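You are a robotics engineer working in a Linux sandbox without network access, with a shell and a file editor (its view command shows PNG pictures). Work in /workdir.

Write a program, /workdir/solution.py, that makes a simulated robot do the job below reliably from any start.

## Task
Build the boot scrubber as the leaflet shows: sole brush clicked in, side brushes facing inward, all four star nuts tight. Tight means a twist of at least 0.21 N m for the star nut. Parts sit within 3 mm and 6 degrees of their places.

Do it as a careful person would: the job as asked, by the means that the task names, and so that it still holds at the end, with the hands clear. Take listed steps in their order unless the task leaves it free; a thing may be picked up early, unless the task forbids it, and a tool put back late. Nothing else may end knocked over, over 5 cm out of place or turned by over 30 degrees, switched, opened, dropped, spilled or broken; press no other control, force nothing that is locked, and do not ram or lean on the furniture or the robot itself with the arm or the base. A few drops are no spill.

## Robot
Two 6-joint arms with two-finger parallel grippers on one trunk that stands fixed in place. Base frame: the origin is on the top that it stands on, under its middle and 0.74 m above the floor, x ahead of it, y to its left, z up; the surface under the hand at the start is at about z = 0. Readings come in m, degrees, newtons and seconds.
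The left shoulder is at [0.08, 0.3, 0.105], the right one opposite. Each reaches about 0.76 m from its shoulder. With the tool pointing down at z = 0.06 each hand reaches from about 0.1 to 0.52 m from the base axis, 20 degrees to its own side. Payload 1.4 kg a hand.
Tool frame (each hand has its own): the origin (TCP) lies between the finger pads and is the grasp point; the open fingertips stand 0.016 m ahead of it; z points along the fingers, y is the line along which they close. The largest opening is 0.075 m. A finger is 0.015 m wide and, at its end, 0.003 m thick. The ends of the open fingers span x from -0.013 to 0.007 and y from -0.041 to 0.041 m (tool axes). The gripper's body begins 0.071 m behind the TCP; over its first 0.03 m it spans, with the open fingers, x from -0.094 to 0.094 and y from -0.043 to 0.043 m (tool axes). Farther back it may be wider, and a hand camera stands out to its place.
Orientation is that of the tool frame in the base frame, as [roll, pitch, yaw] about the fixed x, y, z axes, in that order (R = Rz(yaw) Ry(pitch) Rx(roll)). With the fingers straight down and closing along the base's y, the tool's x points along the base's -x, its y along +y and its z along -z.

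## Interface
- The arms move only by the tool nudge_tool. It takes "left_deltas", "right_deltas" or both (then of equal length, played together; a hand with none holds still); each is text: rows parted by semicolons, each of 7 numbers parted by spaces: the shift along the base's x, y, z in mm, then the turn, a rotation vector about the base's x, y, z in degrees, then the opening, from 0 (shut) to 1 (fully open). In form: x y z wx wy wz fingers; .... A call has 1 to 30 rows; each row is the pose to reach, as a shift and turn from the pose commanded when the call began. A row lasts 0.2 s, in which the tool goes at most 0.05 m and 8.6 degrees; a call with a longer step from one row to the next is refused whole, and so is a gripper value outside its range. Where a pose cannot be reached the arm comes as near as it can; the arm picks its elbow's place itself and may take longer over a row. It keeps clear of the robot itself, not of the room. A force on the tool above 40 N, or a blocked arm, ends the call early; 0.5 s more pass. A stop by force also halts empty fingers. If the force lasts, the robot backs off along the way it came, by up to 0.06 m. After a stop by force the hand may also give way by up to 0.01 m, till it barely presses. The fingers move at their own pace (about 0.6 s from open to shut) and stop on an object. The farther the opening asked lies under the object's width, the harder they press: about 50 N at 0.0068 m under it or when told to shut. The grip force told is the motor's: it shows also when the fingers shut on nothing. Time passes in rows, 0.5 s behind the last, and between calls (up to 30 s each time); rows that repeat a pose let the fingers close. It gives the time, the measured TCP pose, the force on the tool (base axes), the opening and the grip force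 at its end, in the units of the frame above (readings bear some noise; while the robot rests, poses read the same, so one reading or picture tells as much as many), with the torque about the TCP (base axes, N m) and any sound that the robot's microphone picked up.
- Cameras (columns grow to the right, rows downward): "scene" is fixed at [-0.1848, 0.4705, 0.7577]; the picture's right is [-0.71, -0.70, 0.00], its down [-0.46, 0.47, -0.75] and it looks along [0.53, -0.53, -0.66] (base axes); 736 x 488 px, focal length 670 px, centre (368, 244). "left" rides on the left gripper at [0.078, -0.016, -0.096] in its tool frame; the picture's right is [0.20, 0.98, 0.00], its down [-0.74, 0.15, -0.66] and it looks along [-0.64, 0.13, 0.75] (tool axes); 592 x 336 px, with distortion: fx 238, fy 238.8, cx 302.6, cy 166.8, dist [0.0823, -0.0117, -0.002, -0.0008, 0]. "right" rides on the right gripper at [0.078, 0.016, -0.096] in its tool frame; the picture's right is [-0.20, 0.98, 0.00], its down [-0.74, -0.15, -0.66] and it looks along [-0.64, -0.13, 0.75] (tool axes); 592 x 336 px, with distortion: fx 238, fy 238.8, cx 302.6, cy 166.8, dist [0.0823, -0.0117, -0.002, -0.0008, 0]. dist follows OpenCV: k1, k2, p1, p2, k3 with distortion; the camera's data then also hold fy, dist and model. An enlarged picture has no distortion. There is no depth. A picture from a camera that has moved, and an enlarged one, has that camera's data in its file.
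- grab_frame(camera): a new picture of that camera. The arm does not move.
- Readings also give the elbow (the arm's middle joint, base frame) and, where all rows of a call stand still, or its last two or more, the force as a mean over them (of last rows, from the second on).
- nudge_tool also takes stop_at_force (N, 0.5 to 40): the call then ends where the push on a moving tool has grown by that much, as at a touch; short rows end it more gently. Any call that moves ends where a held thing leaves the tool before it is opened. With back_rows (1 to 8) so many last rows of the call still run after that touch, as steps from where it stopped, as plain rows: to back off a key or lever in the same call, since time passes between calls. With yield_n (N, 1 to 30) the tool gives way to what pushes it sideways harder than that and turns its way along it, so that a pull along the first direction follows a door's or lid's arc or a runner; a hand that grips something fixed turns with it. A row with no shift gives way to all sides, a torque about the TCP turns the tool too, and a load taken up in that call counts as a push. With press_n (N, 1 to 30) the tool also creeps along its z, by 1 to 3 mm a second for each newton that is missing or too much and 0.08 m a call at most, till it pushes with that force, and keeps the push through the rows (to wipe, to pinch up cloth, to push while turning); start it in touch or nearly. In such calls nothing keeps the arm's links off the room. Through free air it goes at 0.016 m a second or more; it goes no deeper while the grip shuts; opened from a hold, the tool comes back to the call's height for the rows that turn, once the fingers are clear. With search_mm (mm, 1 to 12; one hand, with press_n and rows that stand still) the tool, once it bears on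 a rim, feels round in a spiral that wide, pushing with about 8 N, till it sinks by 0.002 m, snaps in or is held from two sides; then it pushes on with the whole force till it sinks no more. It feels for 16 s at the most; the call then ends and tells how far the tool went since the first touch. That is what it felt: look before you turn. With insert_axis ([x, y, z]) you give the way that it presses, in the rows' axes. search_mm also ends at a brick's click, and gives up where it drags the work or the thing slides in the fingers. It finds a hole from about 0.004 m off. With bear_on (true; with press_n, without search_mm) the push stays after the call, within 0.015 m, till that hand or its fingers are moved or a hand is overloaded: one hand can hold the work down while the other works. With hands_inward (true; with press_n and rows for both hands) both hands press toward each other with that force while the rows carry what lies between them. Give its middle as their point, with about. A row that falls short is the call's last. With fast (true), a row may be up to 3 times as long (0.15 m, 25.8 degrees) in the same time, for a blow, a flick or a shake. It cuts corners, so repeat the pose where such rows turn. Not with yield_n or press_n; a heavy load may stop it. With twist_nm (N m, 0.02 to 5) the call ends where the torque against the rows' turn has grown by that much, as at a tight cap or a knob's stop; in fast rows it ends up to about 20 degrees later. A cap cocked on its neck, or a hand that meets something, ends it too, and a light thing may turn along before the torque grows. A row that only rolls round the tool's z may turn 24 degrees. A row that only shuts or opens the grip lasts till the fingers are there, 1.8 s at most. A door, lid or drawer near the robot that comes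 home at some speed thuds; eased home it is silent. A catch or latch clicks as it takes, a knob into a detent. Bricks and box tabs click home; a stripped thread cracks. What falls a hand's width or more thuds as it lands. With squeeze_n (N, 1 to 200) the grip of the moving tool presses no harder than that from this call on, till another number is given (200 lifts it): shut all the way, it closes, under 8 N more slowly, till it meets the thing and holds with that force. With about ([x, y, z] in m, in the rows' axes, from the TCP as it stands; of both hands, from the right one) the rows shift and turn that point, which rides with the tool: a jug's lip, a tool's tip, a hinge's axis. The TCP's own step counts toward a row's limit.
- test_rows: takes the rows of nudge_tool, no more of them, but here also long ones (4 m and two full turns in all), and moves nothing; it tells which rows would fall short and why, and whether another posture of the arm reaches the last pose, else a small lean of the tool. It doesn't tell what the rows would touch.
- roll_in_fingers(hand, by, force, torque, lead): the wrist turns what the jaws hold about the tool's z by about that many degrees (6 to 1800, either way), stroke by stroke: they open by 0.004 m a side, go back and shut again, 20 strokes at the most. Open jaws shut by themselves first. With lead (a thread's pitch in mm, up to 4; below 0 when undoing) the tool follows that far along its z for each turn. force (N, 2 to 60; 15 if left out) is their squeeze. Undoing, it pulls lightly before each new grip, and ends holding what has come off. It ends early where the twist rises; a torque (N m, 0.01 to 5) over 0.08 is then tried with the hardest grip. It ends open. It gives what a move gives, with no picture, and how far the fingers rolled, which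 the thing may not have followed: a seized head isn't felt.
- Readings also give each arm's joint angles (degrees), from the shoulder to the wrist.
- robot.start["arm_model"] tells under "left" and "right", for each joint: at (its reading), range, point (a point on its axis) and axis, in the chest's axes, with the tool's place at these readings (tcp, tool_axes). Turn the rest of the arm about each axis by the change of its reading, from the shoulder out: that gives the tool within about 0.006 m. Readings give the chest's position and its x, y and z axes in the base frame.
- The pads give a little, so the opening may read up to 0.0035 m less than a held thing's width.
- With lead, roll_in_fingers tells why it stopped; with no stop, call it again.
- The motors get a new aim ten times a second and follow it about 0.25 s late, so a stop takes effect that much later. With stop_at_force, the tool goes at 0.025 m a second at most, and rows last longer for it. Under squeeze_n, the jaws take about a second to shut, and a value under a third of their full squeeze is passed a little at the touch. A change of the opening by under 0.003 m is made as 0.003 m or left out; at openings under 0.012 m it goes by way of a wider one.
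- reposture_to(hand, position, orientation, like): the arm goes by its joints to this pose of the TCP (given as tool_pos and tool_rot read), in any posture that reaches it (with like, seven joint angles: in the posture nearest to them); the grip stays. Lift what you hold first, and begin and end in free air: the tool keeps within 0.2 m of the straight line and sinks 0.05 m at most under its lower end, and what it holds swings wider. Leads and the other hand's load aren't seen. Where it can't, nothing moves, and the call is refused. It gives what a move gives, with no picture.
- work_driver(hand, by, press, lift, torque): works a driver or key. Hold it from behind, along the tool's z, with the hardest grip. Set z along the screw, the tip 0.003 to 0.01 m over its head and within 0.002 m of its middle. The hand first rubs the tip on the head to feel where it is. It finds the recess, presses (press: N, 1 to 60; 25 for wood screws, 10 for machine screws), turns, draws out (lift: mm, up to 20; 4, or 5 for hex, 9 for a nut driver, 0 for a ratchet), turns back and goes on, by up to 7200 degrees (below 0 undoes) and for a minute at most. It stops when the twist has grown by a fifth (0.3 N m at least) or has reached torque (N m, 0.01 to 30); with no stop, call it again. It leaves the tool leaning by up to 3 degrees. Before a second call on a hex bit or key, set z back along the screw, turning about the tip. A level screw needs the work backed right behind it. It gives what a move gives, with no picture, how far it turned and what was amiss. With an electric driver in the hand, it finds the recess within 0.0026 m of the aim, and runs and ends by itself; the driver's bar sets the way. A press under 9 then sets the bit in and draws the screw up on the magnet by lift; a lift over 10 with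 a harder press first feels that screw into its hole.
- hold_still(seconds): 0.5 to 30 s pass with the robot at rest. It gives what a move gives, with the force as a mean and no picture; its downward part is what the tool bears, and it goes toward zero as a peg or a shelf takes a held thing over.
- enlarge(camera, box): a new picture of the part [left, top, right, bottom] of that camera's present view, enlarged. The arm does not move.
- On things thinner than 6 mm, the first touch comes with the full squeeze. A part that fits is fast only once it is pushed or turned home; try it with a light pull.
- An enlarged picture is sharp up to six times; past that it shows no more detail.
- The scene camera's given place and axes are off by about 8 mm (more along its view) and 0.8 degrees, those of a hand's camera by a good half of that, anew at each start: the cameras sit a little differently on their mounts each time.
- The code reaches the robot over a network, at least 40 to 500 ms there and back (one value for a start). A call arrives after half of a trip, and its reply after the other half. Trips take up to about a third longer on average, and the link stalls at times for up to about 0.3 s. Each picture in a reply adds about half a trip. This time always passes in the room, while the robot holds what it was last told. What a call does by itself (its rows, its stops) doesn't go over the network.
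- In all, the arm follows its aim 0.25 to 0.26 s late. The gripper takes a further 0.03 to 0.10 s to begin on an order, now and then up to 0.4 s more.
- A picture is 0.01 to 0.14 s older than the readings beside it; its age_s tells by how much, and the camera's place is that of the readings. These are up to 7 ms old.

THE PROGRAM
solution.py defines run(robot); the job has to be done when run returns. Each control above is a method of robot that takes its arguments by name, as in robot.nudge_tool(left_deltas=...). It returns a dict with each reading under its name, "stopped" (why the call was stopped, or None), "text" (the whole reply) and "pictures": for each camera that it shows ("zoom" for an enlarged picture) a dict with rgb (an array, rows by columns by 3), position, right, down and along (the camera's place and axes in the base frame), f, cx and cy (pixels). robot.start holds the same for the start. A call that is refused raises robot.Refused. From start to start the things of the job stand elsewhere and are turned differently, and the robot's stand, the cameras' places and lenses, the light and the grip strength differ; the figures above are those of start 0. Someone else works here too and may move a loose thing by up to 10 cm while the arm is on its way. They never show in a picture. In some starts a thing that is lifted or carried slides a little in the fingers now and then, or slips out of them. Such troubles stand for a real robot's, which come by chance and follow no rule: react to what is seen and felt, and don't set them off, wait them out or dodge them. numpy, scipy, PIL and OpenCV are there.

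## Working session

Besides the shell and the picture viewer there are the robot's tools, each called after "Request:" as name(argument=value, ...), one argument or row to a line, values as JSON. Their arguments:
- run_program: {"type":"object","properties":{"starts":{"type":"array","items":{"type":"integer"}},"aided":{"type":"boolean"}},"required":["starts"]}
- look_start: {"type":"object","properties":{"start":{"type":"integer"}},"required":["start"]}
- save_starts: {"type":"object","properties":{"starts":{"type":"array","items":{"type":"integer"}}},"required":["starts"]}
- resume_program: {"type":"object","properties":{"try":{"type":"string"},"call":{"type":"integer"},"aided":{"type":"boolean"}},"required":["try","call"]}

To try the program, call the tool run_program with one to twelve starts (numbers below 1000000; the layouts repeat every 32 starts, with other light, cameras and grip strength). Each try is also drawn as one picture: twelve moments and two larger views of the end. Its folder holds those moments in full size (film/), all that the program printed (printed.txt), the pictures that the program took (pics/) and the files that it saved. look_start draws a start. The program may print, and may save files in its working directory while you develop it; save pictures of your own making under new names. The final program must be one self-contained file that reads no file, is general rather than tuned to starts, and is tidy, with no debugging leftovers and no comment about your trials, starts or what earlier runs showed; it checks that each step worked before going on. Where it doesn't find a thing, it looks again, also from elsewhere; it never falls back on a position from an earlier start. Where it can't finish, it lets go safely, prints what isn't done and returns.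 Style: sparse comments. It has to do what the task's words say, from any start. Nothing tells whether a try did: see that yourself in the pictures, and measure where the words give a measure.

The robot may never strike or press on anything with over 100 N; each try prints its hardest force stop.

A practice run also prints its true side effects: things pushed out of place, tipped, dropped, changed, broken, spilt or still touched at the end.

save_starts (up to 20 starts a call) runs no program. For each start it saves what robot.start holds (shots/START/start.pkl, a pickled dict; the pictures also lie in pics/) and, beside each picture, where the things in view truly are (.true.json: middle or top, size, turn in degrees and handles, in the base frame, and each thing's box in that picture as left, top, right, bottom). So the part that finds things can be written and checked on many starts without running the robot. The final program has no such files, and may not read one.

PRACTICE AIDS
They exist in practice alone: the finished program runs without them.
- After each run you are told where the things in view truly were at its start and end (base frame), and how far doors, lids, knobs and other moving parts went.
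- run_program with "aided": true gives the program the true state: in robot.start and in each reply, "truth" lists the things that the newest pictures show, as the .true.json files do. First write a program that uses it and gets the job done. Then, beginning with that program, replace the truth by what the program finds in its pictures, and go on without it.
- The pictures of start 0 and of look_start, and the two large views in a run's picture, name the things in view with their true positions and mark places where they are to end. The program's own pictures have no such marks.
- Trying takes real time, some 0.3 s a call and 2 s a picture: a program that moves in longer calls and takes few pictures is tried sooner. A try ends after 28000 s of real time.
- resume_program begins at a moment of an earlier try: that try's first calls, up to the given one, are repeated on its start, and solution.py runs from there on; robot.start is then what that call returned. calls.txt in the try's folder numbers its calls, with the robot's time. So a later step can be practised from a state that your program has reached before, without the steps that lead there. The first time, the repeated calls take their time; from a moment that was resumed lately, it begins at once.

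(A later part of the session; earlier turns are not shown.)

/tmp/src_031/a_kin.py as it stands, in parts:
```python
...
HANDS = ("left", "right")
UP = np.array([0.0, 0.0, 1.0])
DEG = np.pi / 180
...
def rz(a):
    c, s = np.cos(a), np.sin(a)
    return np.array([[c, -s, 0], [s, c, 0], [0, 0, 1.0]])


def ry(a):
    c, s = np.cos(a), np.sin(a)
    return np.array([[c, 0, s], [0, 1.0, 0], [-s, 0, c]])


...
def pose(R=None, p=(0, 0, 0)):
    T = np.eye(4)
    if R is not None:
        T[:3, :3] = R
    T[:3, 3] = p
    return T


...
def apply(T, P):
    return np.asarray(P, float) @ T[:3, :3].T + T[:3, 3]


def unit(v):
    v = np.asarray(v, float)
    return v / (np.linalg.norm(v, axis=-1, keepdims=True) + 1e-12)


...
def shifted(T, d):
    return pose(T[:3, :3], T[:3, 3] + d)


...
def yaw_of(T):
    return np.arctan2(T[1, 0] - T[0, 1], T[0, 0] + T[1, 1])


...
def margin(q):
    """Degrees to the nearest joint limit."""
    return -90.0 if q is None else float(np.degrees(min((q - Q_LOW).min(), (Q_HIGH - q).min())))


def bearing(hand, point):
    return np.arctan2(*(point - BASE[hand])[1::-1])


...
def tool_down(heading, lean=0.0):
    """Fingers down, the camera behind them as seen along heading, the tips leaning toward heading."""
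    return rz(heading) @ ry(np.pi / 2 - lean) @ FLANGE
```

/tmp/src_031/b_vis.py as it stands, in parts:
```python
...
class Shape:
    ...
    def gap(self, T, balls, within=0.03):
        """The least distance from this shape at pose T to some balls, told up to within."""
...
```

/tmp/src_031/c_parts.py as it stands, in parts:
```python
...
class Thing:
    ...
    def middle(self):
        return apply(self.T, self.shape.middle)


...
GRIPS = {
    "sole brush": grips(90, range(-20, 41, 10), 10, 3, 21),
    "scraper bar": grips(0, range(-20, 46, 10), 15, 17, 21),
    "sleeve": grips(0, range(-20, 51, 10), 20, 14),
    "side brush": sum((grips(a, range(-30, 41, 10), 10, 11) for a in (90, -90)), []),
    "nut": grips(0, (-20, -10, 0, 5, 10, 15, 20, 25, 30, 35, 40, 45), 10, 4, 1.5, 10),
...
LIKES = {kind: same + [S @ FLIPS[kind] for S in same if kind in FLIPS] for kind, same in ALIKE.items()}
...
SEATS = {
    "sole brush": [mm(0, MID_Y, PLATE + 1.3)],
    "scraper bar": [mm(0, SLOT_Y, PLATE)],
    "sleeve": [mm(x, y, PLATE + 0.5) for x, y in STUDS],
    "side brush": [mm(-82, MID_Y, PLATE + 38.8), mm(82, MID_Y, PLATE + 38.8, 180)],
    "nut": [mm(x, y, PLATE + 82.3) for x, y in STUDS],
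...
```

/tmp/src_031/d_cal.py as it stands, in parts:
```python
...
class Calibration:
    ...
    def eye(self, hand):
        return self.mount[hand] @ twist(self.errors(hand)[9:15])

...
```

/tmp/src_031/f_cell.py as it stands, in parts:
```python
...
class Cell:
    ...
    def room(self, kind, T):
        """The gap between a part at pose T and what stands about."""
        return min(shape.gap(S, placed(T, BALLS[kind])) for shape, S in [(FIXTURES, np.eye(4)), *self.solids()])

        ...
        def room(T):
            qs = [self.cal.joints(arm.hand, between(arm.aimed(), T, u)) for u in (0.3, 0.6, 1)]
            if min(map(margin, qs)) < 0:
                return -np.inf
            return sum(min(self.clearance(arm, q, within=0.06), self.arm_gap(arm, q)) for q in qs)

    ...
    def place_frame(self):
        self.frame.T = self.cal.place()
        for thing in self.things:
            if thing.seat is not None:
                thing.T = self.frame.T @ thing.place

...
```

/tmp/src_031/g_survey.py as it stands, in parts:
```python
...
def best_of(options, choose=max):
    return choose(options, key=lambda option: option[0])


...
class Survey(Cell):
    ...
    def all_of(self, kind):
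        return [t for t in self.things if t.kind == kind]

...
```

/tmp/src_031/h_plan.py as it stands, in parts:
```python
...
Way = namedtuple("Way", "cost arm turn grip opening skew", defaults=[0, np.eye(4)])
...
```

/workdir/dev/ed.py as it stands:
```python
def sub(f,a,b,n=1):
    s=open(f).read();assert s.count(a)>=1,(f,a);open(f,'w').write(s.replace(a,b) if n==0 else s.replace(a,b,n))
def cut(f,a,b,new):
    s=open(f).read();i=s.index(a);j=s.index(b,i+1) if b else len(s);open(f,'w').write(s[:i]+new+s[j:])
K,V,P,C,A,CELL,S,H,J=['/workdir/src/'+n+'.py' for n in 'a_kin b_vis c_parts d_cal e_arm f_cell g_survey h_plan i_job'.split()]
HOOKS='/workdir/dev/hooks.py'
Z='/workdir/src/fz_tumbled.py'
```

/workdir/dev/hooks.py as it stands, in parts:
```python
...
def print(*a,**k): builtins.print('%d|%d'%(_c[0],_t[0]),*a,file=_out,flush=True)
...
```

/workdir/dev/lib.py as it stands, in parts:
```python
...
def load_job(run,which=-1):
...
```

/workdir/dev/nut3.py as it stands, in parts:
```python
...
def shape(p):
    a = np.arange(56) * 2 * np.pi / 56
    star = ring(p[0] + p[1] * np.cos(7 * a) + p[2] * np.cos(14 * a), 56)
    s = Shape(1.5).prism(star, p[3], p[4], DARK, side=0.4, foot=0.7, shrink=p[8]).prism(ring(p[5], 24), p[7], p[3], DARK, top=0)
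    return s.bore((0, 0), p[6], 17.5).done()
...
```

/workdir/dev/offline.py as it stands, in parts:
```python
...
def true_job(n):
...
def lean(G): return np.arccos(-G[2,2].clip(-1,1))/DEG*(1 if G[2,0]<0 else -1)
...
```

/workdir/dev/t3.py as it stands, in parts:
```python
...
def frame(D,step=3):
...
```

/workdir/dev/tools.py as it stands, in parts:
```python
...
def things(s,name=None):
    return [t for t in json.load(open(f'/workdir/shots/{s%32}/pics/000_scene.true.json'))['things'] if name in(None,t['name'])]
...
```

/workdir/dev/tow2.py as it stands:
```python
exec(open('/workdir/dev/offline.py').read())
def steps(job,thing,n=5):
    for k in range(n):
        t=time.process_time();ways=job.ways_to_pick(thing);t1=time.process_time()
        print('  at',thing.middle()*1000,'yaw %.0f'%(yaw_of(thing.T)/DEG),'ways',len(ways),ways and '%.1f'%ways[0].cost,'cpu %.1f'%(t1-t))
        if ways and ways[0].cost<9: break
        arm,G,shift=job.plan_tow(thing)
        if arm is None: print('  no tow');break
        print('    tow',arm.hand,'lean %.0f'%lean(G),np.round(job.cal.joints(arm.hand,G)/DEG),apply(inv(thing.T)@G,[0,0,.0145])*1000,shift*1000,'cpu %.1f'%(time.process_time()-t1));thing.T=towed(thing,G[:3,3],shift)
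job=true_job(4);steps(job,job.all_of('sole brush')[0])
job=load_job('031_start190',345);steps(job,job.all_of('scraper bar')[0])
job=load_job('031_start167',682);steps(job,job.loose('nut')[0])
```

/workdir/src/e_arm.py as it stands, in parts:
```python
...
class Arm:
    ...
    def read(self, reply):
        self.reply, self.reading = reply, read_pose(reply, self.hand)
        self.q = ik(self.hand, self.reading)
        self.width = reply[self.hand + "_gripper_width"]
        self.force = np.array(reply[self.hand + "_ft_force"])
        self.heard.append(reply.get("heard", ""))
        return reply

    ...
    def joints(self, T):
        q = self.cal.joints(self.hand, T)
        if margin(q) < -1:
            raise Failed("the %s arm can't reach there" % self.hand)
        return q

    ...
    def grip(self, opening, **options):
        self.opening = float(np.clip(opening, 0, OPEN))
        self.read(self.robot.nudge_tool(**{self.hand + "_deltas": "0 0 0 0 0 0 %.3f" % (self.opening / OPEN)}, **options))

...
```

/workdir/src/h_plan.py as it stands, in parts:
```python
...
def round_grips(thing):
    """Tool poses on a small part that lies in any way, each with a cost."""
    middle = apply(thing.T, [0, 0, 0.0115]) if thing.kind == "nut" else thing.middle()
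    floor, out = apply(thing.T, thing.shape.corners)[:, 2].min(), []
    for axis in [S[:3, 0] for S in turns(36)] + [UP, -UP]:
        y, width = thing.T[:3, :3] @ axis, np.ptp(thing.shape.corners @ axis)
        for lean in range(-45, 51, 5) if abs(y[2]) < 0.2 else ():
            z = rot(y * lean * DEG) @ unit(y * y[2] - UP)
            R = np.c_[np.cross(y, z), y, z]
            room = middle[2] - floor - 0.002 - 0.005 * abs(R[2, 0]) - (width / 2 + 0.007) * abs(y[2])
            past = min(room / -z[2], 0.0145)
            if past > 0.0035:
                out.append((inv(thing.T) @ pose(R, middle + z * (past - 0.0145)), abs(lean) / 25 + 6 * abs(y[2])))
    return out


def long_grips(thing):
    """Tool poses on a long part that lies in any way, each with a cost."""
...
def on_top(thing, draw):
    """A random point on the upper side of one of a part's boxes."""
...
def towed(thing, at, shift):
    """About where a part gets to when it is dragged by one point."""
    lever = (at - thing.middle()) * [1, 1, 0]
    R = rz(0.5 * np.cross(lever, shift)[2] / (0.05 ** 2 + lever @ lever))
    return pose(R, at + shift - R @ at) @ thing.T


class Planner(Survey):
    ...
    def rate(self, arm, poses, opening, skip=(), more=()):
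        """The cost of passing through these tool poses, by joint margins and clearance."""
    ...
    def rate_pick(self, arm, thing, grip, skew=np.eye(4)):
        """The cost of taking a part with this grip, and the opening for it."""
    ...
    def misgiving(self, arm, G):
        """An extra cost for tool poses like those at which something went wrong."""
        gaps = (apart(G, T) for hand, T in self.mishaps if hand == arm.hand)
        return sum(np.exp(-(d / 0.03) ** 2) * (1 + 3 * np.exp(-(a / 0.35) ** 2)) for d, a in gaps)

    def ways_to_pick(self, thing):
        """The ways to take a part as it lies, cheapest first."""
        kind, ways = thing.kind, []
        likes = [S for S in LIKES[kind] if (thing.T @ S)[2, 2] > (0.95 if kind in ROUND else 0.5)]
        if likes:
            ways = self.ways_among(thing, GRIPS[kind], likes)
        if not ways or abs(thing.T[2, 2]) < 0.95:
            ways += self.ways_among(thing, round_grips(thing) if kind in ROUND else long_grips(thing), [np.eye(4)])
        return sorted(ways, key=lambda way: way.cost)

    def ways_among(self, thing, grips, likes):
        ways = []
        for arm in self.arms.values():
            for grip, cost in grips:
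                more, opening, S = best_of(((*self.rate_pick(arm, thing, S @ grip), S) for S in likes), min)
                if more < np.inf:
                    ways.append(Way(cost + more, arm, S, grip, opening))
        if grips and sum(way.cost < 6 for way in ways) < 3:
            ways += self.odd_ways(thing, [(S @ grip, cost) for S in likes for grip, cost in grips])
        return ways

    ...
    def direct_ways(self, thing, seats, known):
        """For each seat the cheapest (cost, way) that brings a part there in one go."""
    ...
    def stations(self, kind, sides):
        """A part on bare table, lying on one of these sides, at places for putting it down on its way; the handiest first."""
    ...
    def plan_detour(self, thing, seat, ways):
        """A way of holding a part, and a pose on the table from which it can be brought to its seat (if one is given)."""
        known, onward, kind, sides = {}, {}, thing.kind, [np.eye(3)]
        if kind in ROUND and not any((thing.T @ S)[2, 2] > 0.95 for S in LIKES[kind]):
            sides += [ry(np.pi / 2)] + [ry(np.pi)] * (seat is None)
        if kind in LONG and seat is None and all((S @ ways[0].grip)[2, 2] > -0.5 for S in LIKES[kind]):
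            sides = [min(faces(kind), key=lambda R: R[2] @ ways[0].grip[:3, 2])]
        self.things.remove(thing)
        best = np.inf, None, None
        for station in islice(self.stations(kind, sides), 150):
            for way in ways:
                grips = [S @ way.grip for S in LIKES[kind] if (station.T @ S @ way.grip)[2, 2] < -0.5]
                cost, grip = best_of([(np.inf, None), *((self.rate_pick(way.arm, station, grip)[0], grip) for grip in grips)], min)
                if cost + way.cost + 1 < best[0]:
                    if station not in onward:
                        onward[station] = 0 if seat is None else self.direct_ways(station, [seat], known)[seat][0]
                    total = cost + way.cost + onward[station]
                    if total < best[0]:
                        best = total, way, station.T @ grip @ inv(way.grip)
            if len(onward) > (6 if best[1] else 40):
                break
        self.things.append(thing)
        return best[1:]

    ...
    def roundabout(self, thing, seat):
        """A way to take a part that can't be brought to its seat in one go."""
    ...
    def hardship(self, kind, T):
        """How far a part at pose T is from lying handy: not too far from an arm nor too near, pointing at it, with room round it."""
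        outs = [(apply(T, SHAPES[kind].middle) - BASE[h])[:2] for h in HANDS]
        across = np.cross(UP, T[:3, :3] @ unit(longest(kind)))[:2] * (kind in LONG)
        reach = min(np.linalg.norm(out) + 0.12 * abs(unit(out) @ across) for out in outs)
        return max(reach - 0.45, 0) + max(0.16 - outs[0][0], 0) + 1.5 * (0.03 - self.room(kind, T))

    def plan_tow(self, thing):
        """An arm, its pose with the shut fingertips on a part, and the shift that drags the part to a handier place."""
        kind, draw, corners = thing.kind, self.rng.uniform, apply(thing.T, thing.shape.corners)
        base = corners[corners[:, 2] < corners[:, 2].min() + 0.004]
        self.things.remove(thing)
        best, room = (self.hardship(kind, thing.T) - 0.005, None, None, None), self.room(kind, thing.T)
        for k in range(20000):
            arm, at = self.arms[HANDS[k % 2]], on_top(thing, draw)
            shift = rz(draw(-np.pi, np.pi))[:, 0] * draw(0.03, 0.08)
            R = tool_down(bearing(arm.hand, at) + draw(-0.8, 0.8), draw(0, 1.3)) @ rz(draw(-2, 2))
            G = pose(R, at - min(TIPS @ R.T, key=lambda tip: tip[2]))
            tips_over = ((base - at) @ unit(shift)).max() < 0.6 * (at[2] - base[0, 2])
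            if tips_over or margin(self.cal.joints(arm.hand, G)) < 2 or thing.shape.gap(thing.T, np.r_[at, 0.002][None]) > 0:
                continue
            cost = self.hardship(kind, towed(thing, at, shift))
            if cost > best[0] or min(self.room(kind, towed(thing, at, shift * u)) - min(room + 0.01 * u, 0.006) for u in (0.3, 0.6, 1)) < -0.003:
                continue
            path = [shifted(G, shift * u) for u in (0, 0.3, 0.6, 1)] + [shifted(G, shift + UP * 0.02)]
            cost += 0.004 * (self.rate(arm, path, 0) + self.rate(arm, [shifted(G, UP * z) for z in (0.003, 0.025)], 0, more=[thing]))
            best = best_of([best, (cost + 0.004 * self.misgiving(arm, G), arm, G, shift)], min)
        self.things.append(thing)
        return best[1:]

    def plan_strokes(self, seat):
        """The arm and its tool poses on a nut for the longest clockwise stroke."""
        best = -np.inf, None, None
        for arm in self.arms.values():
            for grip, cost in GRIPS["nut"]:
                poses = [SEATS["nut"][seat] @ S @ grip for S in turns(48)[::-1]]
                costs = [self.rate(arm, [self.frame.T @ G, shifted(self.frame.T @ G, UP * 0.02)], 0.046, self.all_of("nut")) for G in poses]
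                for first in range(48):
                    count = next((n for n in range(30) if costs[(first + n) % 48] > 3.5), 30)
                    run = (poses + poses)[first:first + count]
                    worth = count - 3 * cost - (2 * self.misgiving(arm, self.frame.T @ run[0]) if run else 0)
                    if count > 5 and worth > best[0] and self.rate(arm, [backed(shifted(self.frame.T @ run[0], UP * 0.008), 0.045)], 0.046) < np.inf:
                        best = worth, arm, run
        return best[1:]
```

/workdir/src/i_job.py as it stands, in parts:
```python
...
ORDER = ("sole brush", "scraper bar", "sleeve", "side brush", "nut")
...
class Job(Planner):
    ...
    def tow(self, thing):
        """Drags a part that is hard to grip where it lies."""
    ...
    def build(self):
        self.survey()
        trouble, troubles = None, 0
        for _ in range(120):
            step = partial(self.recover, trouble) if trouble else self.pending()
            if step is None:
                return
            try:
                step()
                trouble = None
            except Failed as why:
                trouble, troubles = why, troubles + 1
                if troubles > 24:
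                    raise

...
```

```bash
cd /workdir && cat dev/offline.py dev/lib.py | head -120; cat > dev/tow3.py <<'EOF'
exec(open('/workdir/dev/offline.py').read())
job=load_job('031_start190',345);thing=job.all_of('scraper bar')[0]
print(thing.T, apply(thing.T,thing.shape.corners)*1000)
for t in job.things: print(t.kind,t.middle()*1000,yaw_of(t.T)/DEG,t.seat)
print(job.frame.T)
job.things.remove(thing)
print('room',job.room(thing.kind,thing.T),'hard',job.hardship(thing.kind,thing.T))
EOF
python3 dev/tow3.py; ls runs/031_start190 runs/031_start190/film
```

```text
exec(open('/workdir/dev/lib.py').read())
def true_job(n):
    class R: start=start_of(n);Refused=KeyError
    job=Job(R);job.leash=1;job.n=n
    for t in truth_of(n):
        k=NAMES.get(t['name'],t['name']);T=pose(rz(t['yaw']*DEG),[*t['centre'][:2],t['foot_top_z'][0]])
        if t['tilt']>5: T=resting(k,rz(t['yaw']*DEG)@ry(t['tilt']*DEG),T[:3,3])
        if k=='frame': job.cal.loosen(0,T);job.place_frame()
        elif k=='leaflet': job.things+=[Thing(k,T@mm(0,-96.5,0)),Thing('wall',T@mm(0,100,0))]
        elif k in SHAPES: job.things.append(Thing(k,T))
    for arm in job.arms.values(): arm.aim=arm.q=job.rest(arm)
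    return job
def lean(G): return np.arccos(-G[2,2].clip(-1,1))/DEG*(1 if G[2,0]<0 else -1)
if __name__=='__main__' and sys.argv[0].endswith('offline.py'):
  for n in map(int,sys.argv[1:]):
    job=true_job(n);s='';t0=time.process_time()
    for kind in ORDER:
        s+=' |'+kind[:2]
        while job.loose(kind):
            thing,seat,way=job.next_move(kind);odd='~'*int(thing.T[2,2]<.95)
            if way is None:
                ways=job.ways_to_pick(thing);t=time.process_time();way,st=job.plan_detour(thing,seat,ways)
                if way is None: s+=' %sNONE(%d ways,%.2f,%.2f)'%(odd,len(ways),*thing.middle()[:2]);thing.seat=seat;thing.place=SEATS[kind][seat];job.place_frame();continue
                s+=' %sDET%s%.0fs>'%(odd,way.arm.hand[0],time.process_time()-t);thing.T=st;c,way=job.direct_ways(thing,[seat],{})[seat]
                if way is None: s+='LOST';thing.seat=seat;thing.place=SEATS[kind][seat];job.place_frame();continue
            c,place,lift=job.best_place(way.arm,thing,way.grip,seat)
            s+=' %s%s%.0f'%(odd,way.arm.hand[0],c+way.cost)+('(sk%.0f)'%(np.linalg.norm(rotvec(way.skew[:3,:3]))/DEG))*(not np.allclose(way.skew,np.eye(4)));thing.seat=seat;thing.place=place;job.place_frame()
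    s+=' | '+' '.join('%s%d'%(a.hand[0],len(r)*7.5) if a else 'NONE' for a,r in (job.plan_strokes(k) for k in range(4)))
    print(n,'%.0fs'%(time.process_time()-t0),s,flush=True)
import json,glob,pickle,os,sys,time
for _f in sorted(glob.glob('/workdir/src/*.py')): exec(compile(open(_f).read(),_f,'exec'))
np.set_printoptions(precision=2,suppress=True,linewidth=200)
def v6(T): x=untwist(T);return np.r_[x[:3]*1000,x[3:]/DEG]
def loadpic(f):
    p=json.load(open(f[:-4]+'.json'));p['rgb']=cv2.imread(f)[:,:,::-1].copy();return p
def start_of(n): return pickle.load(open(f'/workdir/shots/{n}/start.pkl','rb'))
def truth_of(n): return json.load(open(f'/workdir/shots/{n%32}/pics/000_scene.true.json'))['things']
def draw(view,items,scale=1.5,im=None,colour=(0,0,255)):
    if im is None: im=cv2.resize(view.rgb[:,:,::-1],None,fx=scale,fy=scale,interpolation=cv2.INTER_CUBIC)
    for shape,T,*h in items:
        e=edge_profiles(view,shape,T,3,h[0] if h else ())
        for u in ([] if e is None else e['uv']):
            u=np.round((u+.5)*scale-.5).astype(int);im[u[1]:u[1]+2,u[0]:u[0]+2]=colour
    return im
def save(name,ims,cols):
    ims=list(ims);h=max(x.shape[0] for x in ims);w=max(x.shape[1] for x in ims)
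    ims=[np.pad(x,((0,h-x.shape[0]),(0,w-x.shape[1]),(0,0))) for x in ims]
    while len(ims)%cols: ims.append(np.zeros_like(ims[0]))
    cv2.imwrite(f'/workdir/dev/v/{name}.png',np.vstack([np.hstack(ims[i:i+cols]) for i in range(0,len(ims),cols)]))
def pics_by_call(run):
    calls=[l.split() for l in open(f'/workdir/runs/{run}/calls.txt')]
    calls=[int(c[0]) for c in calls if len(c)>3 and c[3] in('grab_frame','enlarge')]
    files=[f for f in sorted(glob.glob(f'/workdir/runs/{run}/pics/*.png'),key=lambda f:int(os.path.basename(f).split('_')[0])) if not os.path.basename(f).startswith('000')]
    assert len(calls)==len(files),(len(calls),len(files));return dict(zip(calls,files))
def gains_of(run): return {h:grey_balance(loadpic(f'/workdir/runs/{run}/pics/000_{h}.png')['rgb']) for h in('left','right','scene')}
def label(im,t): cv2.putText(im,t,(4,16),0,.55,(0,0,0),3);cv2.putText(im,t,(4,16),0,.55,(0,255,255),1);return im
NAMES={'scrubber frame':'frame','spacer sleeve':'sleeve','star nut':'nut','slotted stand':'stand','long peg board':'board'}
def upgrade(c):
    if len(c['x'])==43:
        c=dict(c);keep=np.r_[0:26,28:45];x=np.zeros(47);x[keep]=c['x'];cov=np.eye(47)*1e-6;cov[np.ix_(keep,keep)]=c['cov'];c.update(x=x,mean=x.copy(),cov=cov,prior=np.linalg.inv(cov),sightings=[])
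    return c
def load_job(run,which=-1):
    f=sorted(glob.glob(f'/workdir/runs/{run}/state_*.pkl'),key=lambda f:int(f.split('_')[-1][:-4]))[which] if which<1 else f'/workdir/runs/{run}/state_{which}.pkl'
    d=pickle.load(open(f,'rb'));n=int(run.split('start')[1])
    class R:
        start=start_of(n%32);Refused=KeyError
    R.start['pictures']={h:loadpic(f'/workdir/runs/{run}/pics/000_{h}.png') for h in('left','right','scene')}
    job=Job(R);job.cal.__dict__.update(upgrade(d['cal']));job.frame.T=d['frame'];job.n=n;job.leash=d['leash'];job.pics=pics_by_call(run)
    for t in d['things']: job.things.append(Thing(t['kind'],t['T']));job.things[-1].__dict__.update(t);job.things[-1].tight=t.get('tight',t.get('checked'))
    for h,a in job.arms.items(): a.__dict__.update(d['arms'][h]);a.held=None if a.held is None else job.things[a.held];a.q=a.aim
    for v in d['views']:
        view=View(loadpic(job.pics[v['call']]),job.gains[v['name']]);view.__dict__.update(v);job.place_view(view);job.expose(view);job.views.append(view)
    return job
def true_things(job):
    tr=truth_of(job.n);f=[t for t in tr if t['name']=='scrubber frame'][0];d=job.frame.T[:2,3]-f['centre'][:2];out=[]
    for t in tr:
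        k=NAMES.get(t['name'],t['name']);T=pose(rz(t['yaw']*DEG),[*(t['centre'][:2]+d),t['foot_top_z'][0]])
        out.append(Thing(k,T@mm(0,-96.5,0) if k=='leaflet' else T));out[-1].tilt=t['tilt'];out[-1].centre=np.r_[t['centre'][:2]+d,t['centre'][2]]
    return out
RUNS21=[os.path.basename(r) for r in sorted(glob.glob('/workdir/runs/021_*'))]
def recal(job,verbose=False):
    fresh=Calibration(job.robot.start);fresh.mount=job.cal.mount;fresh.x[:3]=job.cal.x[:3]
    for k in(18,37): fresh.cov[k:k+6,k:k+6]=np.diag(np.r_[0.0002, 0.0002, 0.0006, [0.08 * DEG] * 3] ** 2)
    fresh.settle();job.cal.__dict__.update(fresh.__dict__);job.frame.T=job.cal.place();res=[]
    for v in sorted(job.views,key=lambda v:v.name!='scene'):
        job.place_view(v)
        if sightliness(v,apply(job.frame.T,[[x,y,.016] for x in(-.1,0,.1) for y in(-.1,0,.1)])).astype(bool).sum()>5: res.append(v.name[0]+'-+'[job.sight_frame(v) is not None])
    for v in job.views: job.place_view(v)
    if verbose: print(' '.join(res))
def cached(run):
    job=load_job(run);f=f'/tmp/cal_{run}.pkl'
    if not os.path.exists(f): recal(job,True);pickle.dump(job.cal.__dict__,open(f,'wb'))
    job.cal.__dict__.update(pickle.load(open(f,'rb')));job.frame.T=job.cal.place()
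    for v in job.views: job.place_view(v)
    return job

def tied(run):
    job=cached(run);job.things=[Thing(*t) for t in pickle.load(open(f'/tmp/big_{run}.pkl','rb'))];f=f'/tmp/tie_{run}.pkl'
    if not os.path.exists(f):
        t=time.time();job.tie_views();print('tie %.1fs'%(time.time()-t));pickle.dump((job.cal.__dict__,[t.T for t in job.things]),open(f,'wb'))
    d,Ts=pickle.load(open(f,'rb'));job.cal.__dict__.update(d);job.frame.T=job.cal.place()
    for t,T in zip(job.things,Ts): t.T=T
    for v in job.views: job.place_view(v)
    return job
[[ 0.52 -0.26 -0.82  0.51]
 [ 0.86  0.17  0.49  0.17]
 [ 0.01 -0.95  0.31  0.  ]
 [ 0.    0.    0.    1.  ]] [[468.59 102.09   5.09]
 [431.83 124.11  18.83]
 [551.26 239.06   6.75]
 [514.5  261.08  20.49]
 [549.98 239.89   1.99]
 [513.22 261.91  15.72]
 [467.31 102.92   0.33]
 [430.54 124.94  14.06]]
board [ 495.39 -237.73    9.75] 89.85828703794698 None
leaflet [690.04 -41.46 129.47] -88.73980870213411 None
wall [ 936.21 -239.14  748.44] -90.18870581177286 None
side brush [ 348.78 -440.01   22.  ] 3.6726779668121354 None
side brush [221.13 279.13  23.14] -31.76541191438833 None
stand [461.24 241.85  12.19] 72.77490374921729 None
sleeve [516.    85.03  19.31] 0.2959485866351492 None
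sleeve [ 477.16 -410.77   27.61] 0.0848037222640132 None
sleeve [457.69  68.    19.04] 0.29991885036386307 None
nut [ 585.17 -372.66    9.35] -7.62526445301764 None
nut [ 333.57 -270.71    8.7 ] 9.829851895241715 None
nut [403.63 113.39   9.09] 11.899568929959957 None
nut [ 409.3  -299.11    8.64] 15.763586895808512 None
sleeve [ 550.62 -434.55    8.46] -3.901881979678464 None
sole brush [308.95 -88.09  39.3 ] -87.15312067011298 0
scraper bar [490.9  182.    10.41] 58.451321485856226 None
[[ 0.05  1.    0.    0.29]
 [-1.    0.05  0.   -0.09]
 [ 0.    0.    1.    0.  ]
 [ 0.    0.    0.    1.  ]]
room 0.004766295043333882 hard 0.15007851768884453
runs/031_start190:
calls.txt
film
film.png
o
out.txt
pics
printed.txt
solution.py
state_146.pkl
state_155.pkl
state_165.pkl
state_205.pkl
state_218.pkl
state_229.pkl
state_242.pkl
state_271.pkl
state_284.pkl
state_295.pkl
state_305.pkl
state_345.pkl
state_346.pkl
state_387.pkl
state_388.pkl
state_427.pkl
state_428.pkl
state_468.pkl
state_469.pkl
state_509.pkl

runs/031_start190/film:
00_0s.png
01_32s.png
02_59s.png
03_120s.png
04_196s.png
05_272s.png
06_404s.png
07_507s.png
08_731s.png
09_1013s.png
10_1125s.png
11_1255s.png
```

View /workdir/runs/031_start190/film/11_1255s.png

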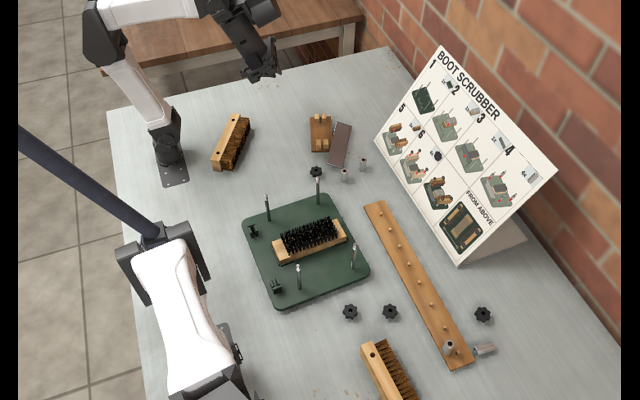

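```bash
cd /workdir && cat > dev/tow3.py <<'EOF'
exec(open('/workdir/dev/offline.py').read())
from collections import Counter
job=load_job('031_start190',345);thing=job.all_of('scraper bar')[0];self=job
kind, draw, corners = thing.kind, self.rng.uniform, apply(thing.T, thing.shape.corners)
base = corners[corners[:, 2] < corners[:, 2].min() + 0.004]
self.things.remove(thing);c=Counter();print(thing.shape.boxes)
best, room = (self.hardship(kind, thing.T) - 0.005, None, None, None), self.room(kind, thing.T)
for k in range(6000):
    arm, at = self.arms[HANDS[k % 2]], on_top(thing, draw)
    shift = rz(draw(-np.pi, np.pi))[:, 0] * draw(0.03, 0.08)
    R = tool_down(bearing(arm.hand, at) + draw(-0.8, 0.8), draw(0, 1.3)) @ rz(draw(-2, 2))
    G = pose(R, at - min(TIPS @ R.T, key=lambda tip: tip[2]))
    if ((base - at) @ unit(shift)).max() < 0.6 * (at[2] - base[0, 2]): c['tips']+=1;continue
    if margin(self.cal.joints(arm.hand, G)) < 2: c['reach']+=1;continue
    if thing.shape.gap(thing.T, np.r_[at, 0.002][None]) > 0: c['off']+=1;continue
    cost = self.hardship(kind, towed(thing, at, shift))
    if cost > best[0]: c['cost']+=1;continue
    if min(self.room(kind, towed(thing, at, shift * u)) - min(room + 0.01 * u, 0.006) for u in (0.3, 0.6, 1)) < -0.003: c['room']+=1;continue
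    path = [shifted(G, shift * u) for u in (0, 0.3, 0.6, 1)] + [shifted(G, shift + UP * 0.02)]
    a=self.rate(arm, path, 0);b=self.rate(arm, [shifted(G, UP * z) for z in (0.003, 0.025)], 0, more=[thing])
    c['a inf' if a==np.inf else 'b inf' if b==np.inf else 'ok']+=1
    if a+b<np.inf: print(cost,a,b,shift*1000)
print(c)
EOF
python3 dev/tow3.py | tail -20
```

```text
[[[-0.08 -0.    0.  ]
  [ 0.08  0.    0.04]]]
Counter({'cost': 2487, 'reach': 1778, 'tips': 894, 'room': 841})
```

```bash
cd /workdir && cat > /tmp/e.py <<'EOF'
exec(open('/workdir/dev/ed.py').read())
cut(H,'    def plan_tow(self, thing):','    def plan_strokes(self, seat):','''    def tows(self, thing):
        """Ways to drag a part with shut fingertips: (cost, arm, tool pose, shift)."""
        kind, draw, corners = thing.kind, self.rng.uniform, apply(thing.T, thing.shape.corners)
        base = corners[corners[:, 2] < corners[:, 2].min() + 0.004]
        now, room = self.hardship(kind, thing.T), self.room(kind, thing.T)
        for k in range(20000):
            arm, at = self.arms[HANDS[k % 2]], on_top(thing, draw)
            shift = rz(draw(-np.pi, np.pi))[:, 0] * draw(0.02, 0.08)
            R = tool_down(bearing(arm.hand, at) + draw(-0.8, 0.8), draw(0, 1.3)) @ rz(draw(-2, 2))
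            G = pose(R, at - min(TIPS @ R.T, key=lambda tip: tip[2]))
            tips_over = ((base - at) @ unit(shift)).max() < 0.6 * (at[2] - base[0, 2])
            if tips_over or margin(self.cal.joints(arm.hand, G)) < 2 or thing.shape.gap(thing.T, np.r_[at, 0.002][None]) > 0:
                continue
            cost = self.hardship(kind, towed(thing, at, shift)) - now
            if cost > 0.03 or any(self.room(kind, towed(thing, at, shift * u)) < min(room - 0.003, 0.003) for u in (0.3, 0.6, 1)):
                continue
            path = [shifted(G, shift * u) for u in (0, 0.3, 0.6, 1)] + [shifted(G, shift + UP * 0.02)]
            effort = self.rate(arm, path, 0) + self.rate(arm, [shifted(G, UP * z) for z in (0.003, 0.025)], 0, more=[thing])
            if effort < np.inf:
                yield 250 * cost + effort + self.misgiving(arm, G), arm, G, shift

    def plan_tow(self, thing):
        """The arm, tool pose and shift that drag a part to where it is easier to grip."""
        self.things.remove(thing)
        best = 20, None, None, None
        for cost, arm, G, shift in sorted(islice(self.tows(thing), 150), key=lambda tow: tow[0])[:25]:
            ways = self.ways_to_pick(Thing(thing.kind, towed(thing, G[:3, 3], shift)), False)
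            best = best_of([best, (cost + (min(ways[0].cost, 20) if ways else 20), arm, G, shift)], min)
        self.things.append(thing)
        return best[1:]

''')
sub(H,'''    def ways_to_pick(self, thing):''','''    def ways_to_pick(self, thing, odd=True):''')
sub(H,'''self.ways_among(thing, GRIPS[kind], likes)''','''self.ways_among(thing, GRIPS[kind], likes, odd)''')
sub(H,'''long_grips(thing), [np.eye(4)])''','''long_grips(thing), [np.eye(4)], odd)''')
sub(H,'''    def ways_among(self, thing, grips, likes):''','''    def ways_among(self, thing, grips, likes, odd):''')
sub(H,'''        if grips and sum(way.cost''','''        if odd and grips and sum(way.cost''')
EOF
python3 /tmp/e.py && time python3 dev/tow2.py
```

```text
  at [812. 203.  23.] yaw 164 ways 0 [] cpu 0.8
    tow left lean 65 [-12.  70.  35.  11.  15. -47.] [16.15 44.36 52.32] [-23.87  25.68   0.  ] cpu 3.1
  at [794.32 221.03  23.  ] yaw 154 ways 0 [] cpu 0.8
    tow left lean 68 [ -9.  68.  40.   4.   1. -34.] [-16.61  52.4   52.66] [-29.03  10.65   0.  ] cpu 4.3
  at [773.06 227.81  23.  ] yaw 145 ways 0 [] cpu 0.8
    tow left lean 57 [ -6.  57.  57.  13. -26.  84.] [ 1.48 49.39 50.31] [-70.36 -23.47   0.  ] cpu 6.3
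  at [706.68 198.82  23.  ] yaw 138 ways 0 [] cpu 0.8
    tow left lean 61 [-17.  42.  86.  -4.  26. -72.] [-4.94 50.1  51.21] [-65.59 -37.86   0.  ] cpu 7.5
  at [645.2  156.51  23.  ] yaw 132 ways 15 5.9 cpu 0.6
  at [490.9  182.    10.41] yaw 58 ways 0 [] cpu 1.1
    tow left lean 9 [-24.  35.  79.  56.   3.  59.] [-15.16  -4.95  34.13] [ -1.7 -22.9   0. ] cpu 4.1
  at [488.59 160.35  10.41] yaw 62 ways 16 7.4 cpu 1.2
  at [ 687.94 -244.47    8.77] yaw 4 ways 0 [] cpu 1.3
    tow right lean 59 [-0. 46. 84. -8.  6. 53.] [ 9.95 -2.23 22.73] [-73.22 -23.8    0.  ] cpu 11.2
  at [ 614.79 -268.35    8.77] yaw 3 ways 4 1.7 cpu 0.1
real	0m45.282s
user	0m45.381s
sys	0m0.065s
```

```bash
cd /workdir; (OMP_NUM_THREADS=1 python3 dev/offline.py $(seq 0 31) > /tmp/offline_new.txt 2>&1 &) ; cat > dev/flip.py <<'EOF'
exec(open('/workdir/dev/offline.py').read())
job=true_job(11)
for kind in ORDER[:4]:
    for k,t in enumerate(job.all_of(kind)): t.seat=k;t.place=SEATS[kind][k]
job.place_frame()
nut=job.all_of('nut')[0]
for st in islice(job.stations('nut',[ry(np.pi)]),2):
    nut.T=st.T;print('start',nut.middle()*1000,nut.T[2,2])
    for k in range(4):
        t=time.process_time()
        c,way=job.direct_ways(nut,[0],{})[0]
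        if way: print(' direct',c,way.arm.hand);break
        way=job.roundabout(nut,0)
        if way is None: print(' none');break
        w,T=job.plan_detour(nut,0,[Way(0,way.arm,np.eye(4),way.turn@way.grip)])
        if T is None: print(' no station for seat');w,T=job.plan_detour(nut,None,[Way(0,way.arm,np.eye(4),way.turn@way.grip)])
        print(' way cost %.1f lean %.0f'%(way.cost,lean(nut.T@way.turn@way.grip)),'->',T is not None and (T[:3,3]*1000,T[2,2]),'cpu %.1f'%(time.process_time()-t))
        if T is None: break
        nut.T=T
EOF
OMP_NUM_THREADS=1 python3 dev/flip.py
```

```text
start [270.    30.     8.75] -1.0
 no station for seat
 way cost 0.9 lean -0 -> (array([270.08,  66.75,  17.5 ]), np.float64(-0.9999999999979998)) cpu 4.4
 no station for seat
 way cost 0.9 lean -0 -> (array([270.51,  29.44,  17.5 ]), np.float64(-0.9999999999939995)) cpu 4.2
 no station for seat
 way cost 0.9 lean 0 -> (array([270.31,  29.31,  17.5 ]), np.float64(-0.9999999999859988)) cpu 4.1
 no station for seat
 way cost 0.9 lean -0 -> (array([305.25,  65.91,  17.5 ]), np.float64(-0.9999999999699973)) cpu 4.0
start [234.    30.     8.75] -1.0
 no station for seat
 way cost 0.9 lean -0 -> (array([305.28,  66.22,  17.5 ]), np.float64(-0.9999999999979998)) cpu 3.8
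 no station for seat
 way cost 0.9 lean 0 -> (array([234.75,  29.94,  17.5 ]), np.float64(-0.9999999999939995)) cpu 4.0
 no station for seat
 way cost 0.9 lean -0 -> (array([270.43,  65.38,  17.5 ]), np.float64(-0.9999999999859988)) cpu 3.9
 no station for seat
 way cost 0.8 lean -0 -> (array([270.36,  29.34,  17.5 ]), np.float64(-0.9999999999699973)) cpu 4.0
```

```bash
cd /workdir && cat > dev/flip2.py <<'EOF'
exec(open('/workdir/dev/offline.py').read())
from collections import Counter
job=true_job(11)
for kind in ORDER[:4]:
    for k,t in enumerate(job.all_of(kind)): t.seat=k;t.place=SEATS[kind][k]
job.place_frame()
nut=job.all_of('nut')[0]
nut.T=next(job.stations('nut',[ry(np.pi)])).T
ways=job.ways_to_pick(nut);print(len(ways),Counter(round(lean(nut.T@w.turn@w.grip)) for w in ways))
job.things.remove(nut)
for st in islice(job.stations('nut',[ry(np.pi/2)]),12):
    c=[min([np.inf]+[job.rate_pick(w.arm,st,S@w.grip)[0] for S in LIKES['nut'] if (st.T@S@w.grip)[2,2]<-.5]) for w in ways]
    n=[sum((st.T@S@w.grip)[2,2]<-.5 for S in LIKES['nut']) for w in ways]
    print(st.middle()*1000,yaw_of(st.T@pose(ry(-np.pi/2)))/DEG,sum(n),np.isfinite(c).sum(),min(c),[round(v[0],1) for v in job.direct_ways(st,[0,1,2,3],{}).values()])
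EOF
OMP_NUM_THREADS=1 python3 dev/flip2.py
```

```text
85 Counter({0: 30, -5: 29, 5: 26})
[270.    66.    14.91] 90.94289822771994 0 0 inf [np.float64(5.0), np.float64(5.3), np.float64(5.0), np.float64(7.3)]
[306.    30.    14.91] -169.43351861950524 0 0 inf [np.float64(4.6), np.float64(4.3), np.float64(5.2), np.float64(5.5)]
[306.   102.    14.91] 18.897385711684212 0 0 inf [np.float64(2.5), np.float64(5.9), np.float64(2.7), np.float64(3.0)]
[270.    30.    14.91] 24.32629154624292 0 0 inf [np.float64(2.5), np.float64(4.7), np.float64(2.7), np.float64(2.9)]
[306.    66.    14.91] 161.21555889030566 0 0 inf [np.float64(3.5), np.float64(3.1), np.float64(3.4), np.float64(7.4)]
[234.    30.    14.91] 87.88860113195628 0 0 inf [np.float64(5.0), np.float64(5.3), np.float64(5.0), np.float64(7.3)]
[198.    30.    14.91] 98.50045363997268 0 0 inf [np.float64(5.0), np.float64(5.0), np.float64(5.0), np.float64(7.4)]
[234.    66.    14.91] -155.97302935726347 0 0 inf [np.float64(2.4), np.float64(3.9), np.float64(2.6), np.float64(2.7)]
[342.   102.    14.91] -129.46675894893002 0 0 inf [np.float64(2.4), np.float64(3.9), np.float64(2.6), np.float64(2.8)]
[270.   102.    14.91] 16.958079173390345 0 0 inf [np.float64(2.5), np.float64(5.2), np.float64(2.7), np.float64(2.9)]
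[162.    66.    14.91] -30.004973741443653 0 0 inf [np.float64(2.6), np.float64(3.8), np.float64(2.8), np.float64(3.2)]
[342.    66.    14.91] 138.61024764728694 0 0 inf [np.float64(5.0), np.float64(4.4), np.float64(4.6), np.float64(7.3)]
```

```bash
cd /workdir && cat > /tmp/e.py <<'EOF'
exec(open('/workdir/dev/ed.py').read())
sub(H,'''apply(thing.T, [0, 0, 0.0115]) if thing.kind == "nut"''','''apply(thing.T, [0, 0, 0.0115 if thing.T[2, 2] > -0.9 else 0.0085]) if thing.kind == "nut"''')
EOF
python3 /tmp/e.py; OMP_NUM_THREADS=1 python3 dev/flip2.py; OMP_NUM_THREADS=1 python3 dev/flip.py; cat /tmp/offline_new.txt
```

```text
380 Counter({10: 37, 15: 34, 0: 30, -5: 29, 20: 27, 5: 26, 25: 26, 30: 25, 35: 23, 40: 22, 45: 19, -10: 18, -15: 16, -20: 13, -25: 13, -30: 11, -35: 11})
[270.    66.    14.91] 90.94289822771994 213 0 inf [np.float64(5.0), np.float64(5.3), np.float64(5.0), np.float64(7.3)]
[306.    30.    14.91] -169.43351861950524 213 0 inf [np.float64(4.6), np.float64(4.3), np.float64(5.2), np.float64(5.5)]
[306.   102.    14.91] 18.897385711684212 213 0 inf [np.float64(2.5), np.float64(5.9), np.float64(2.7), np.float64(3.0)]
[270.    30.    14.91] 24.32629154624292 213 0 inf [np.float64(2.5), np.float64(4.7), np.float64(2.7), np.float64(2.9)]
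[306.    66.    14.91] 161.21555889030566 213 0 inf [np.float64(3.5), np.float64(3.1), np.float64(3.4), np.float64(7.4)]
[234.    30.    14.91] 87.88860113195628 213 0 inf [np.float64(5.0), np.float64(5.3), np.float64(5.0), np.float64(7.3)]
[198.    30.    14.91] 98.50045363997268 213 0 inf [np.float64(5.0), np.float64(5.0), np.float64(5.0), np.float64(7.4)]
[234.    66.    14.91] -155.97302935726347 213 0 inf [np.float64(2.4), np.float64(3.9), np.float64(2.6), np.float64(2.7)]
[342.   102.    14.91] -129.46675894893002 213 0 inf [np.float64(2.4), np.float64(3.9), np.float64(2.6), np.float64(2.8)]
[270.   102.    14.91] 16.958079173390345 213 0 inf [np.float64(2.5), np.float64(5.2), np.float64(2.7), np.float64(2.9)]
[162.    66.    14.91] -30.004973741443653 213 0 inf [np.float64(2.6), np.float64(3.8), np.float64(2.8), np.float64(3.2)]
[342.    66.    14.91] 138.61024764728694 213 0 inf [np.float64(5.0), np.float64(4.4), np.float64(4.6), np.float64(7.3)]
start [270.    30.     8.75] -1.0
 no station for seat
 way cost 0.9 lean -0 -> (array([270.08,  66.75,  17.5 ]), np.float64(-0.9999999999979998)) cpu 19.9
 no station for seat
 way cost 0.9 lean -0 -> (array([270.51,  29.44,  17.5 ]), np.float64(-0.9999999999939995)) cpu 23.8
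 no station for seat
 way cost 0.9 lean 0 -> (array([270.31,  29.31,  17.5 ]), np.float64(-0.9999999999859988)) cpu 22.2
 no station for seat
 way cost 0.9 lean -0 -> (array([305.25,  65.91,  17.5 ]), np.float64(-0.9999999999699973)) cpu 23.5
start [234.    30.     8.75] -1.0
 no station for seat
 way cost 0.9 lean -0 -> (array([305.28,  66.22,  17.5 ]), np.float64(-0.9999999999979998)) cpu 23.3
 no station for seat
 way cost 0.9 lean 0 -> (array([234.75,  29.94,  17.5 ]), np.float64(-0.9999999999939995)) cpu 24.7
 no station for seat
 way cost 0.9 lean -0 -> (array([270.43,  65.38,  17.5 ]), np.float64(-0.9999999999859988)) cpu 24.5
 no station for seat
 way cost 0.8 lean -0 -> (array([270.36,  29.34,  17.5 ]), np.float64(-0.9999999999699973)) cpu 24.4
0 24s  |so l2 |sc l2 |sl l2 l2 r2 r2 |si l2 r4 |nu r2 r3 r3 ~r7(sk4) | r225 r217 l187 l225
1 14s  |so l2 |sc l3 |sl r2 l2 l2 r2 |si l2 r3 |nu r2 l2 r3 r3 | l150 r150 l225 r225
2 15s  |so l4 |sc l2 |sl l2 r2 r2 r2 |si l2 r2 |nu r2 r2 l3 r3 | l225 l142 l172 l225
3 16s  |so l2 |sc l3 |sl r2 l2 l2 r2 |si r2 DETl1s> l2 |nu l2 l3 r3 l4 | l187 r150 l225 r225
4 19s  |so NONE(0 ways,0.81,0.20) |sc l5(sk7) |sl l2 r2 l2 r4 |si l2 l3 |nu l2 l3 r3 r4 | l187 l142 l225 l165
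5 12s  |so l4 |sc l2 |sl r2 l2 l5 |si l2 l2 |nu r2 r2 r3 | l187 l225 l225 l150
6 12s  |so l4 |sc l2 |sl r2 l2 l2 l2 |si l2 r4 |nu r2 r2 r3 r3 | r165 r225 l225 l225
7 24s  |so l2 |sc l2 |sl r2 l2 l2 r2 |si r2 l2 |nu l2 r3 ~DETr5s> ~l3 r11(sk11) | r225 r195 l195 l225
8 15s  |so l2 |sc DETl1s> r1 |sl l2 r2 r2 r2 |si r5 r7 |nu r2 r2 r3 r5 | r225 l225 r150 l150
9 16s  |so l4 |sc l2 |sl r2 l2 l2 |si l2 r2 |nu r2 l2 l2 l3 | l195 l225 l225 l150
10 17s  |so l3 |sc l2 |sl l2 r2 l2 l2 |si l2 r4 |nu r2 l2 r3 r3 | l225 l165 r225 r142
11 23s  |so r2 |sc l2 |sl l2 l2 r2 r4 |si r2 l2 |nu r2 r2 r4 ~r8(sk0) | r180 r225 r225 r112
12 17s  |so r2 |sc l2 |sl l2 l2 r2 r3 |si l4 DETr1s> r2 |nu r2 r3 r3 r3 | r225 r172 r157 r225
13 23s  |so l2 |sc l3 |sl l2 r2 l2 r2 |si r2 DETl1s> l2 |nu r2 r2 r3 l3 | l165 r150 l225 l225
14 14s  |so l2 |sc l2 |sl r2 l2 l2 l2 |si l2 r2 |nu r2 r2 l2 r3 | r165 r225 l225 l187
15 14s  |so l2 |sc l5(sk7) |sl r2 l2 l2 l2 |si l2 r3 |nu r2 r3 r5 ~r10 | l150 r142 l225 r225
```

```bash
cd /workdir && cat > /tmp/e.py <<'EOF'
exec(open('/workdir/dev/ed.py').read())
sub(H,'''sides += [ry(np.pi / 2)] + [ry(np.pi)] * (seat is None)''','''sides += [ry(np.pi / 2 - 0.2 * min(thing.T[2, 2], 0))] + [ry(np.pi)] * (seat is None)''')
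EOF
python3 /tmp/e.py; OMP_NUM_THREADS=1 python3 dev/flip.py; tail -16 /tmp/offline_new.txt
```

```text
start [270.    30.     8.75] -1.0
 way cost 2.1 lean -30 -> (array([268.29, 110.25,  18.82]), np.float64(-0.19866933079466378)) cpu 26.8
 direct 3.806355396122985 left
start [234.    30.     8.75] -1.0
 way cost 2.0 lean -30 -> (array([262.37, 134.42,  18.82]), np.float64(-0.19866933079466376)) cpu 27.0
 direct 3.4367761047616288 left
4 19s  |so NONE(0 ways,0.81,0.20) |sc l5(sk7) |sl l2 r2 l2 r4 |si l2 l3 |nu l2 l3 r3 r4 | l187 l142 l225 l165
5 12s  |so l4 |sc l2 |sl r2 l2 l5 |si l2 l2 |nu r2 r2 r3 | l187 l225 l225 l150
6 12s  |so l4 |sc l2 |sl r2 l2 l2 l2 |si l2 r4 |nu r2 r2 r3 r3 | r165 r225 l225 l225
7 24s  |so l2 |sc l2 |sl r2 l2 l2 r2 |si r2 l2 |nu l2 r3 ~DETr5s> ~l3 r11(sk11) | r225 r195 l195 l225
8 15s  |so l2 |sc DETl1s> r1 |sl l2 r2 r2 r2 |si r5 r7 |nu r2 r2 r3 r5 | r225 l225 r150 l150
9 16s  |so l4 |sc l2 |sl r2 l2 l2 |si l2 r2 |nu r2 l2 l2 l3 | l195 l225 l225 l150
10 17s  |so l3 |sc l2 |sl l2 r2 l2 l2 |si l2 r4 |nu r2 l2 r3 r3 | l225 l165 r225 r142
11 23s  |so r2 |sc l2 |sl l2 l2 r2 r4 |si r2 l2 |nu r2 r2 r4 ~r8(sk0) | r180 r225 r225 r112
12 17s  |so r2 |sc l2 |sl l2 l2 r2 r3 |si l4 DETr1s> r2 |nu r2 r3 r3 r3 | r225 r172 r157 r225
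13 23s  |so l2 |sc l3 |sl l2 r2 l2 r2 |si r2 DETl1s> l2 |nu r2 r2 r3 l3 | l165 r150 l225 l225
14 14s  |so l2 |sc l2 |sl r2 l2 l2 l2 |si l2 r2 |nu r2 r2 l2 r3 | r165 r225 l225 l187
15 14s  |so l2 |sc l5(sk7) |sl r2 l2 l2 l2 |si l2 r3 |nu r2 r3 r5 ~r10 | l150 r142 l225 r225
16 21s  |so DETl2s> l2 |sc DETl1s> r1 |sl l2 r2 r2 r2 |si l2 r4 |nu r2 r2 r2 r3 | r202 r225 r165 l157
17 14s  |so l3 |sc l2 |sl r2 l2 r2 l2 |si l2 r3 |nu r2 l3 r4 | r225 r225 l225 l180
18 20s  |so l2 |sc l2 |sl r2 r2 l2 l2 |si l2 r3 |nu r2 l2 r3 l3 | l225 l225 r225 r225
19 29s  |so l2 |sc l2 |sl r2 r2 r2 ~r6 |si l2 DETr1s> r2 |nu r2 r2 r3 r3 | l225 r225 l225 r225
```

```bash
cd /workdir && sed -i 's/for _ in range(120):/for _ in range(160):/; s/if troubles > 24:/if troubles > 36:/' src/i_job.py && ./build.sh dev/hooks.py && cp -r src /tmp/src_033
```

```text
2796 solution.py
```

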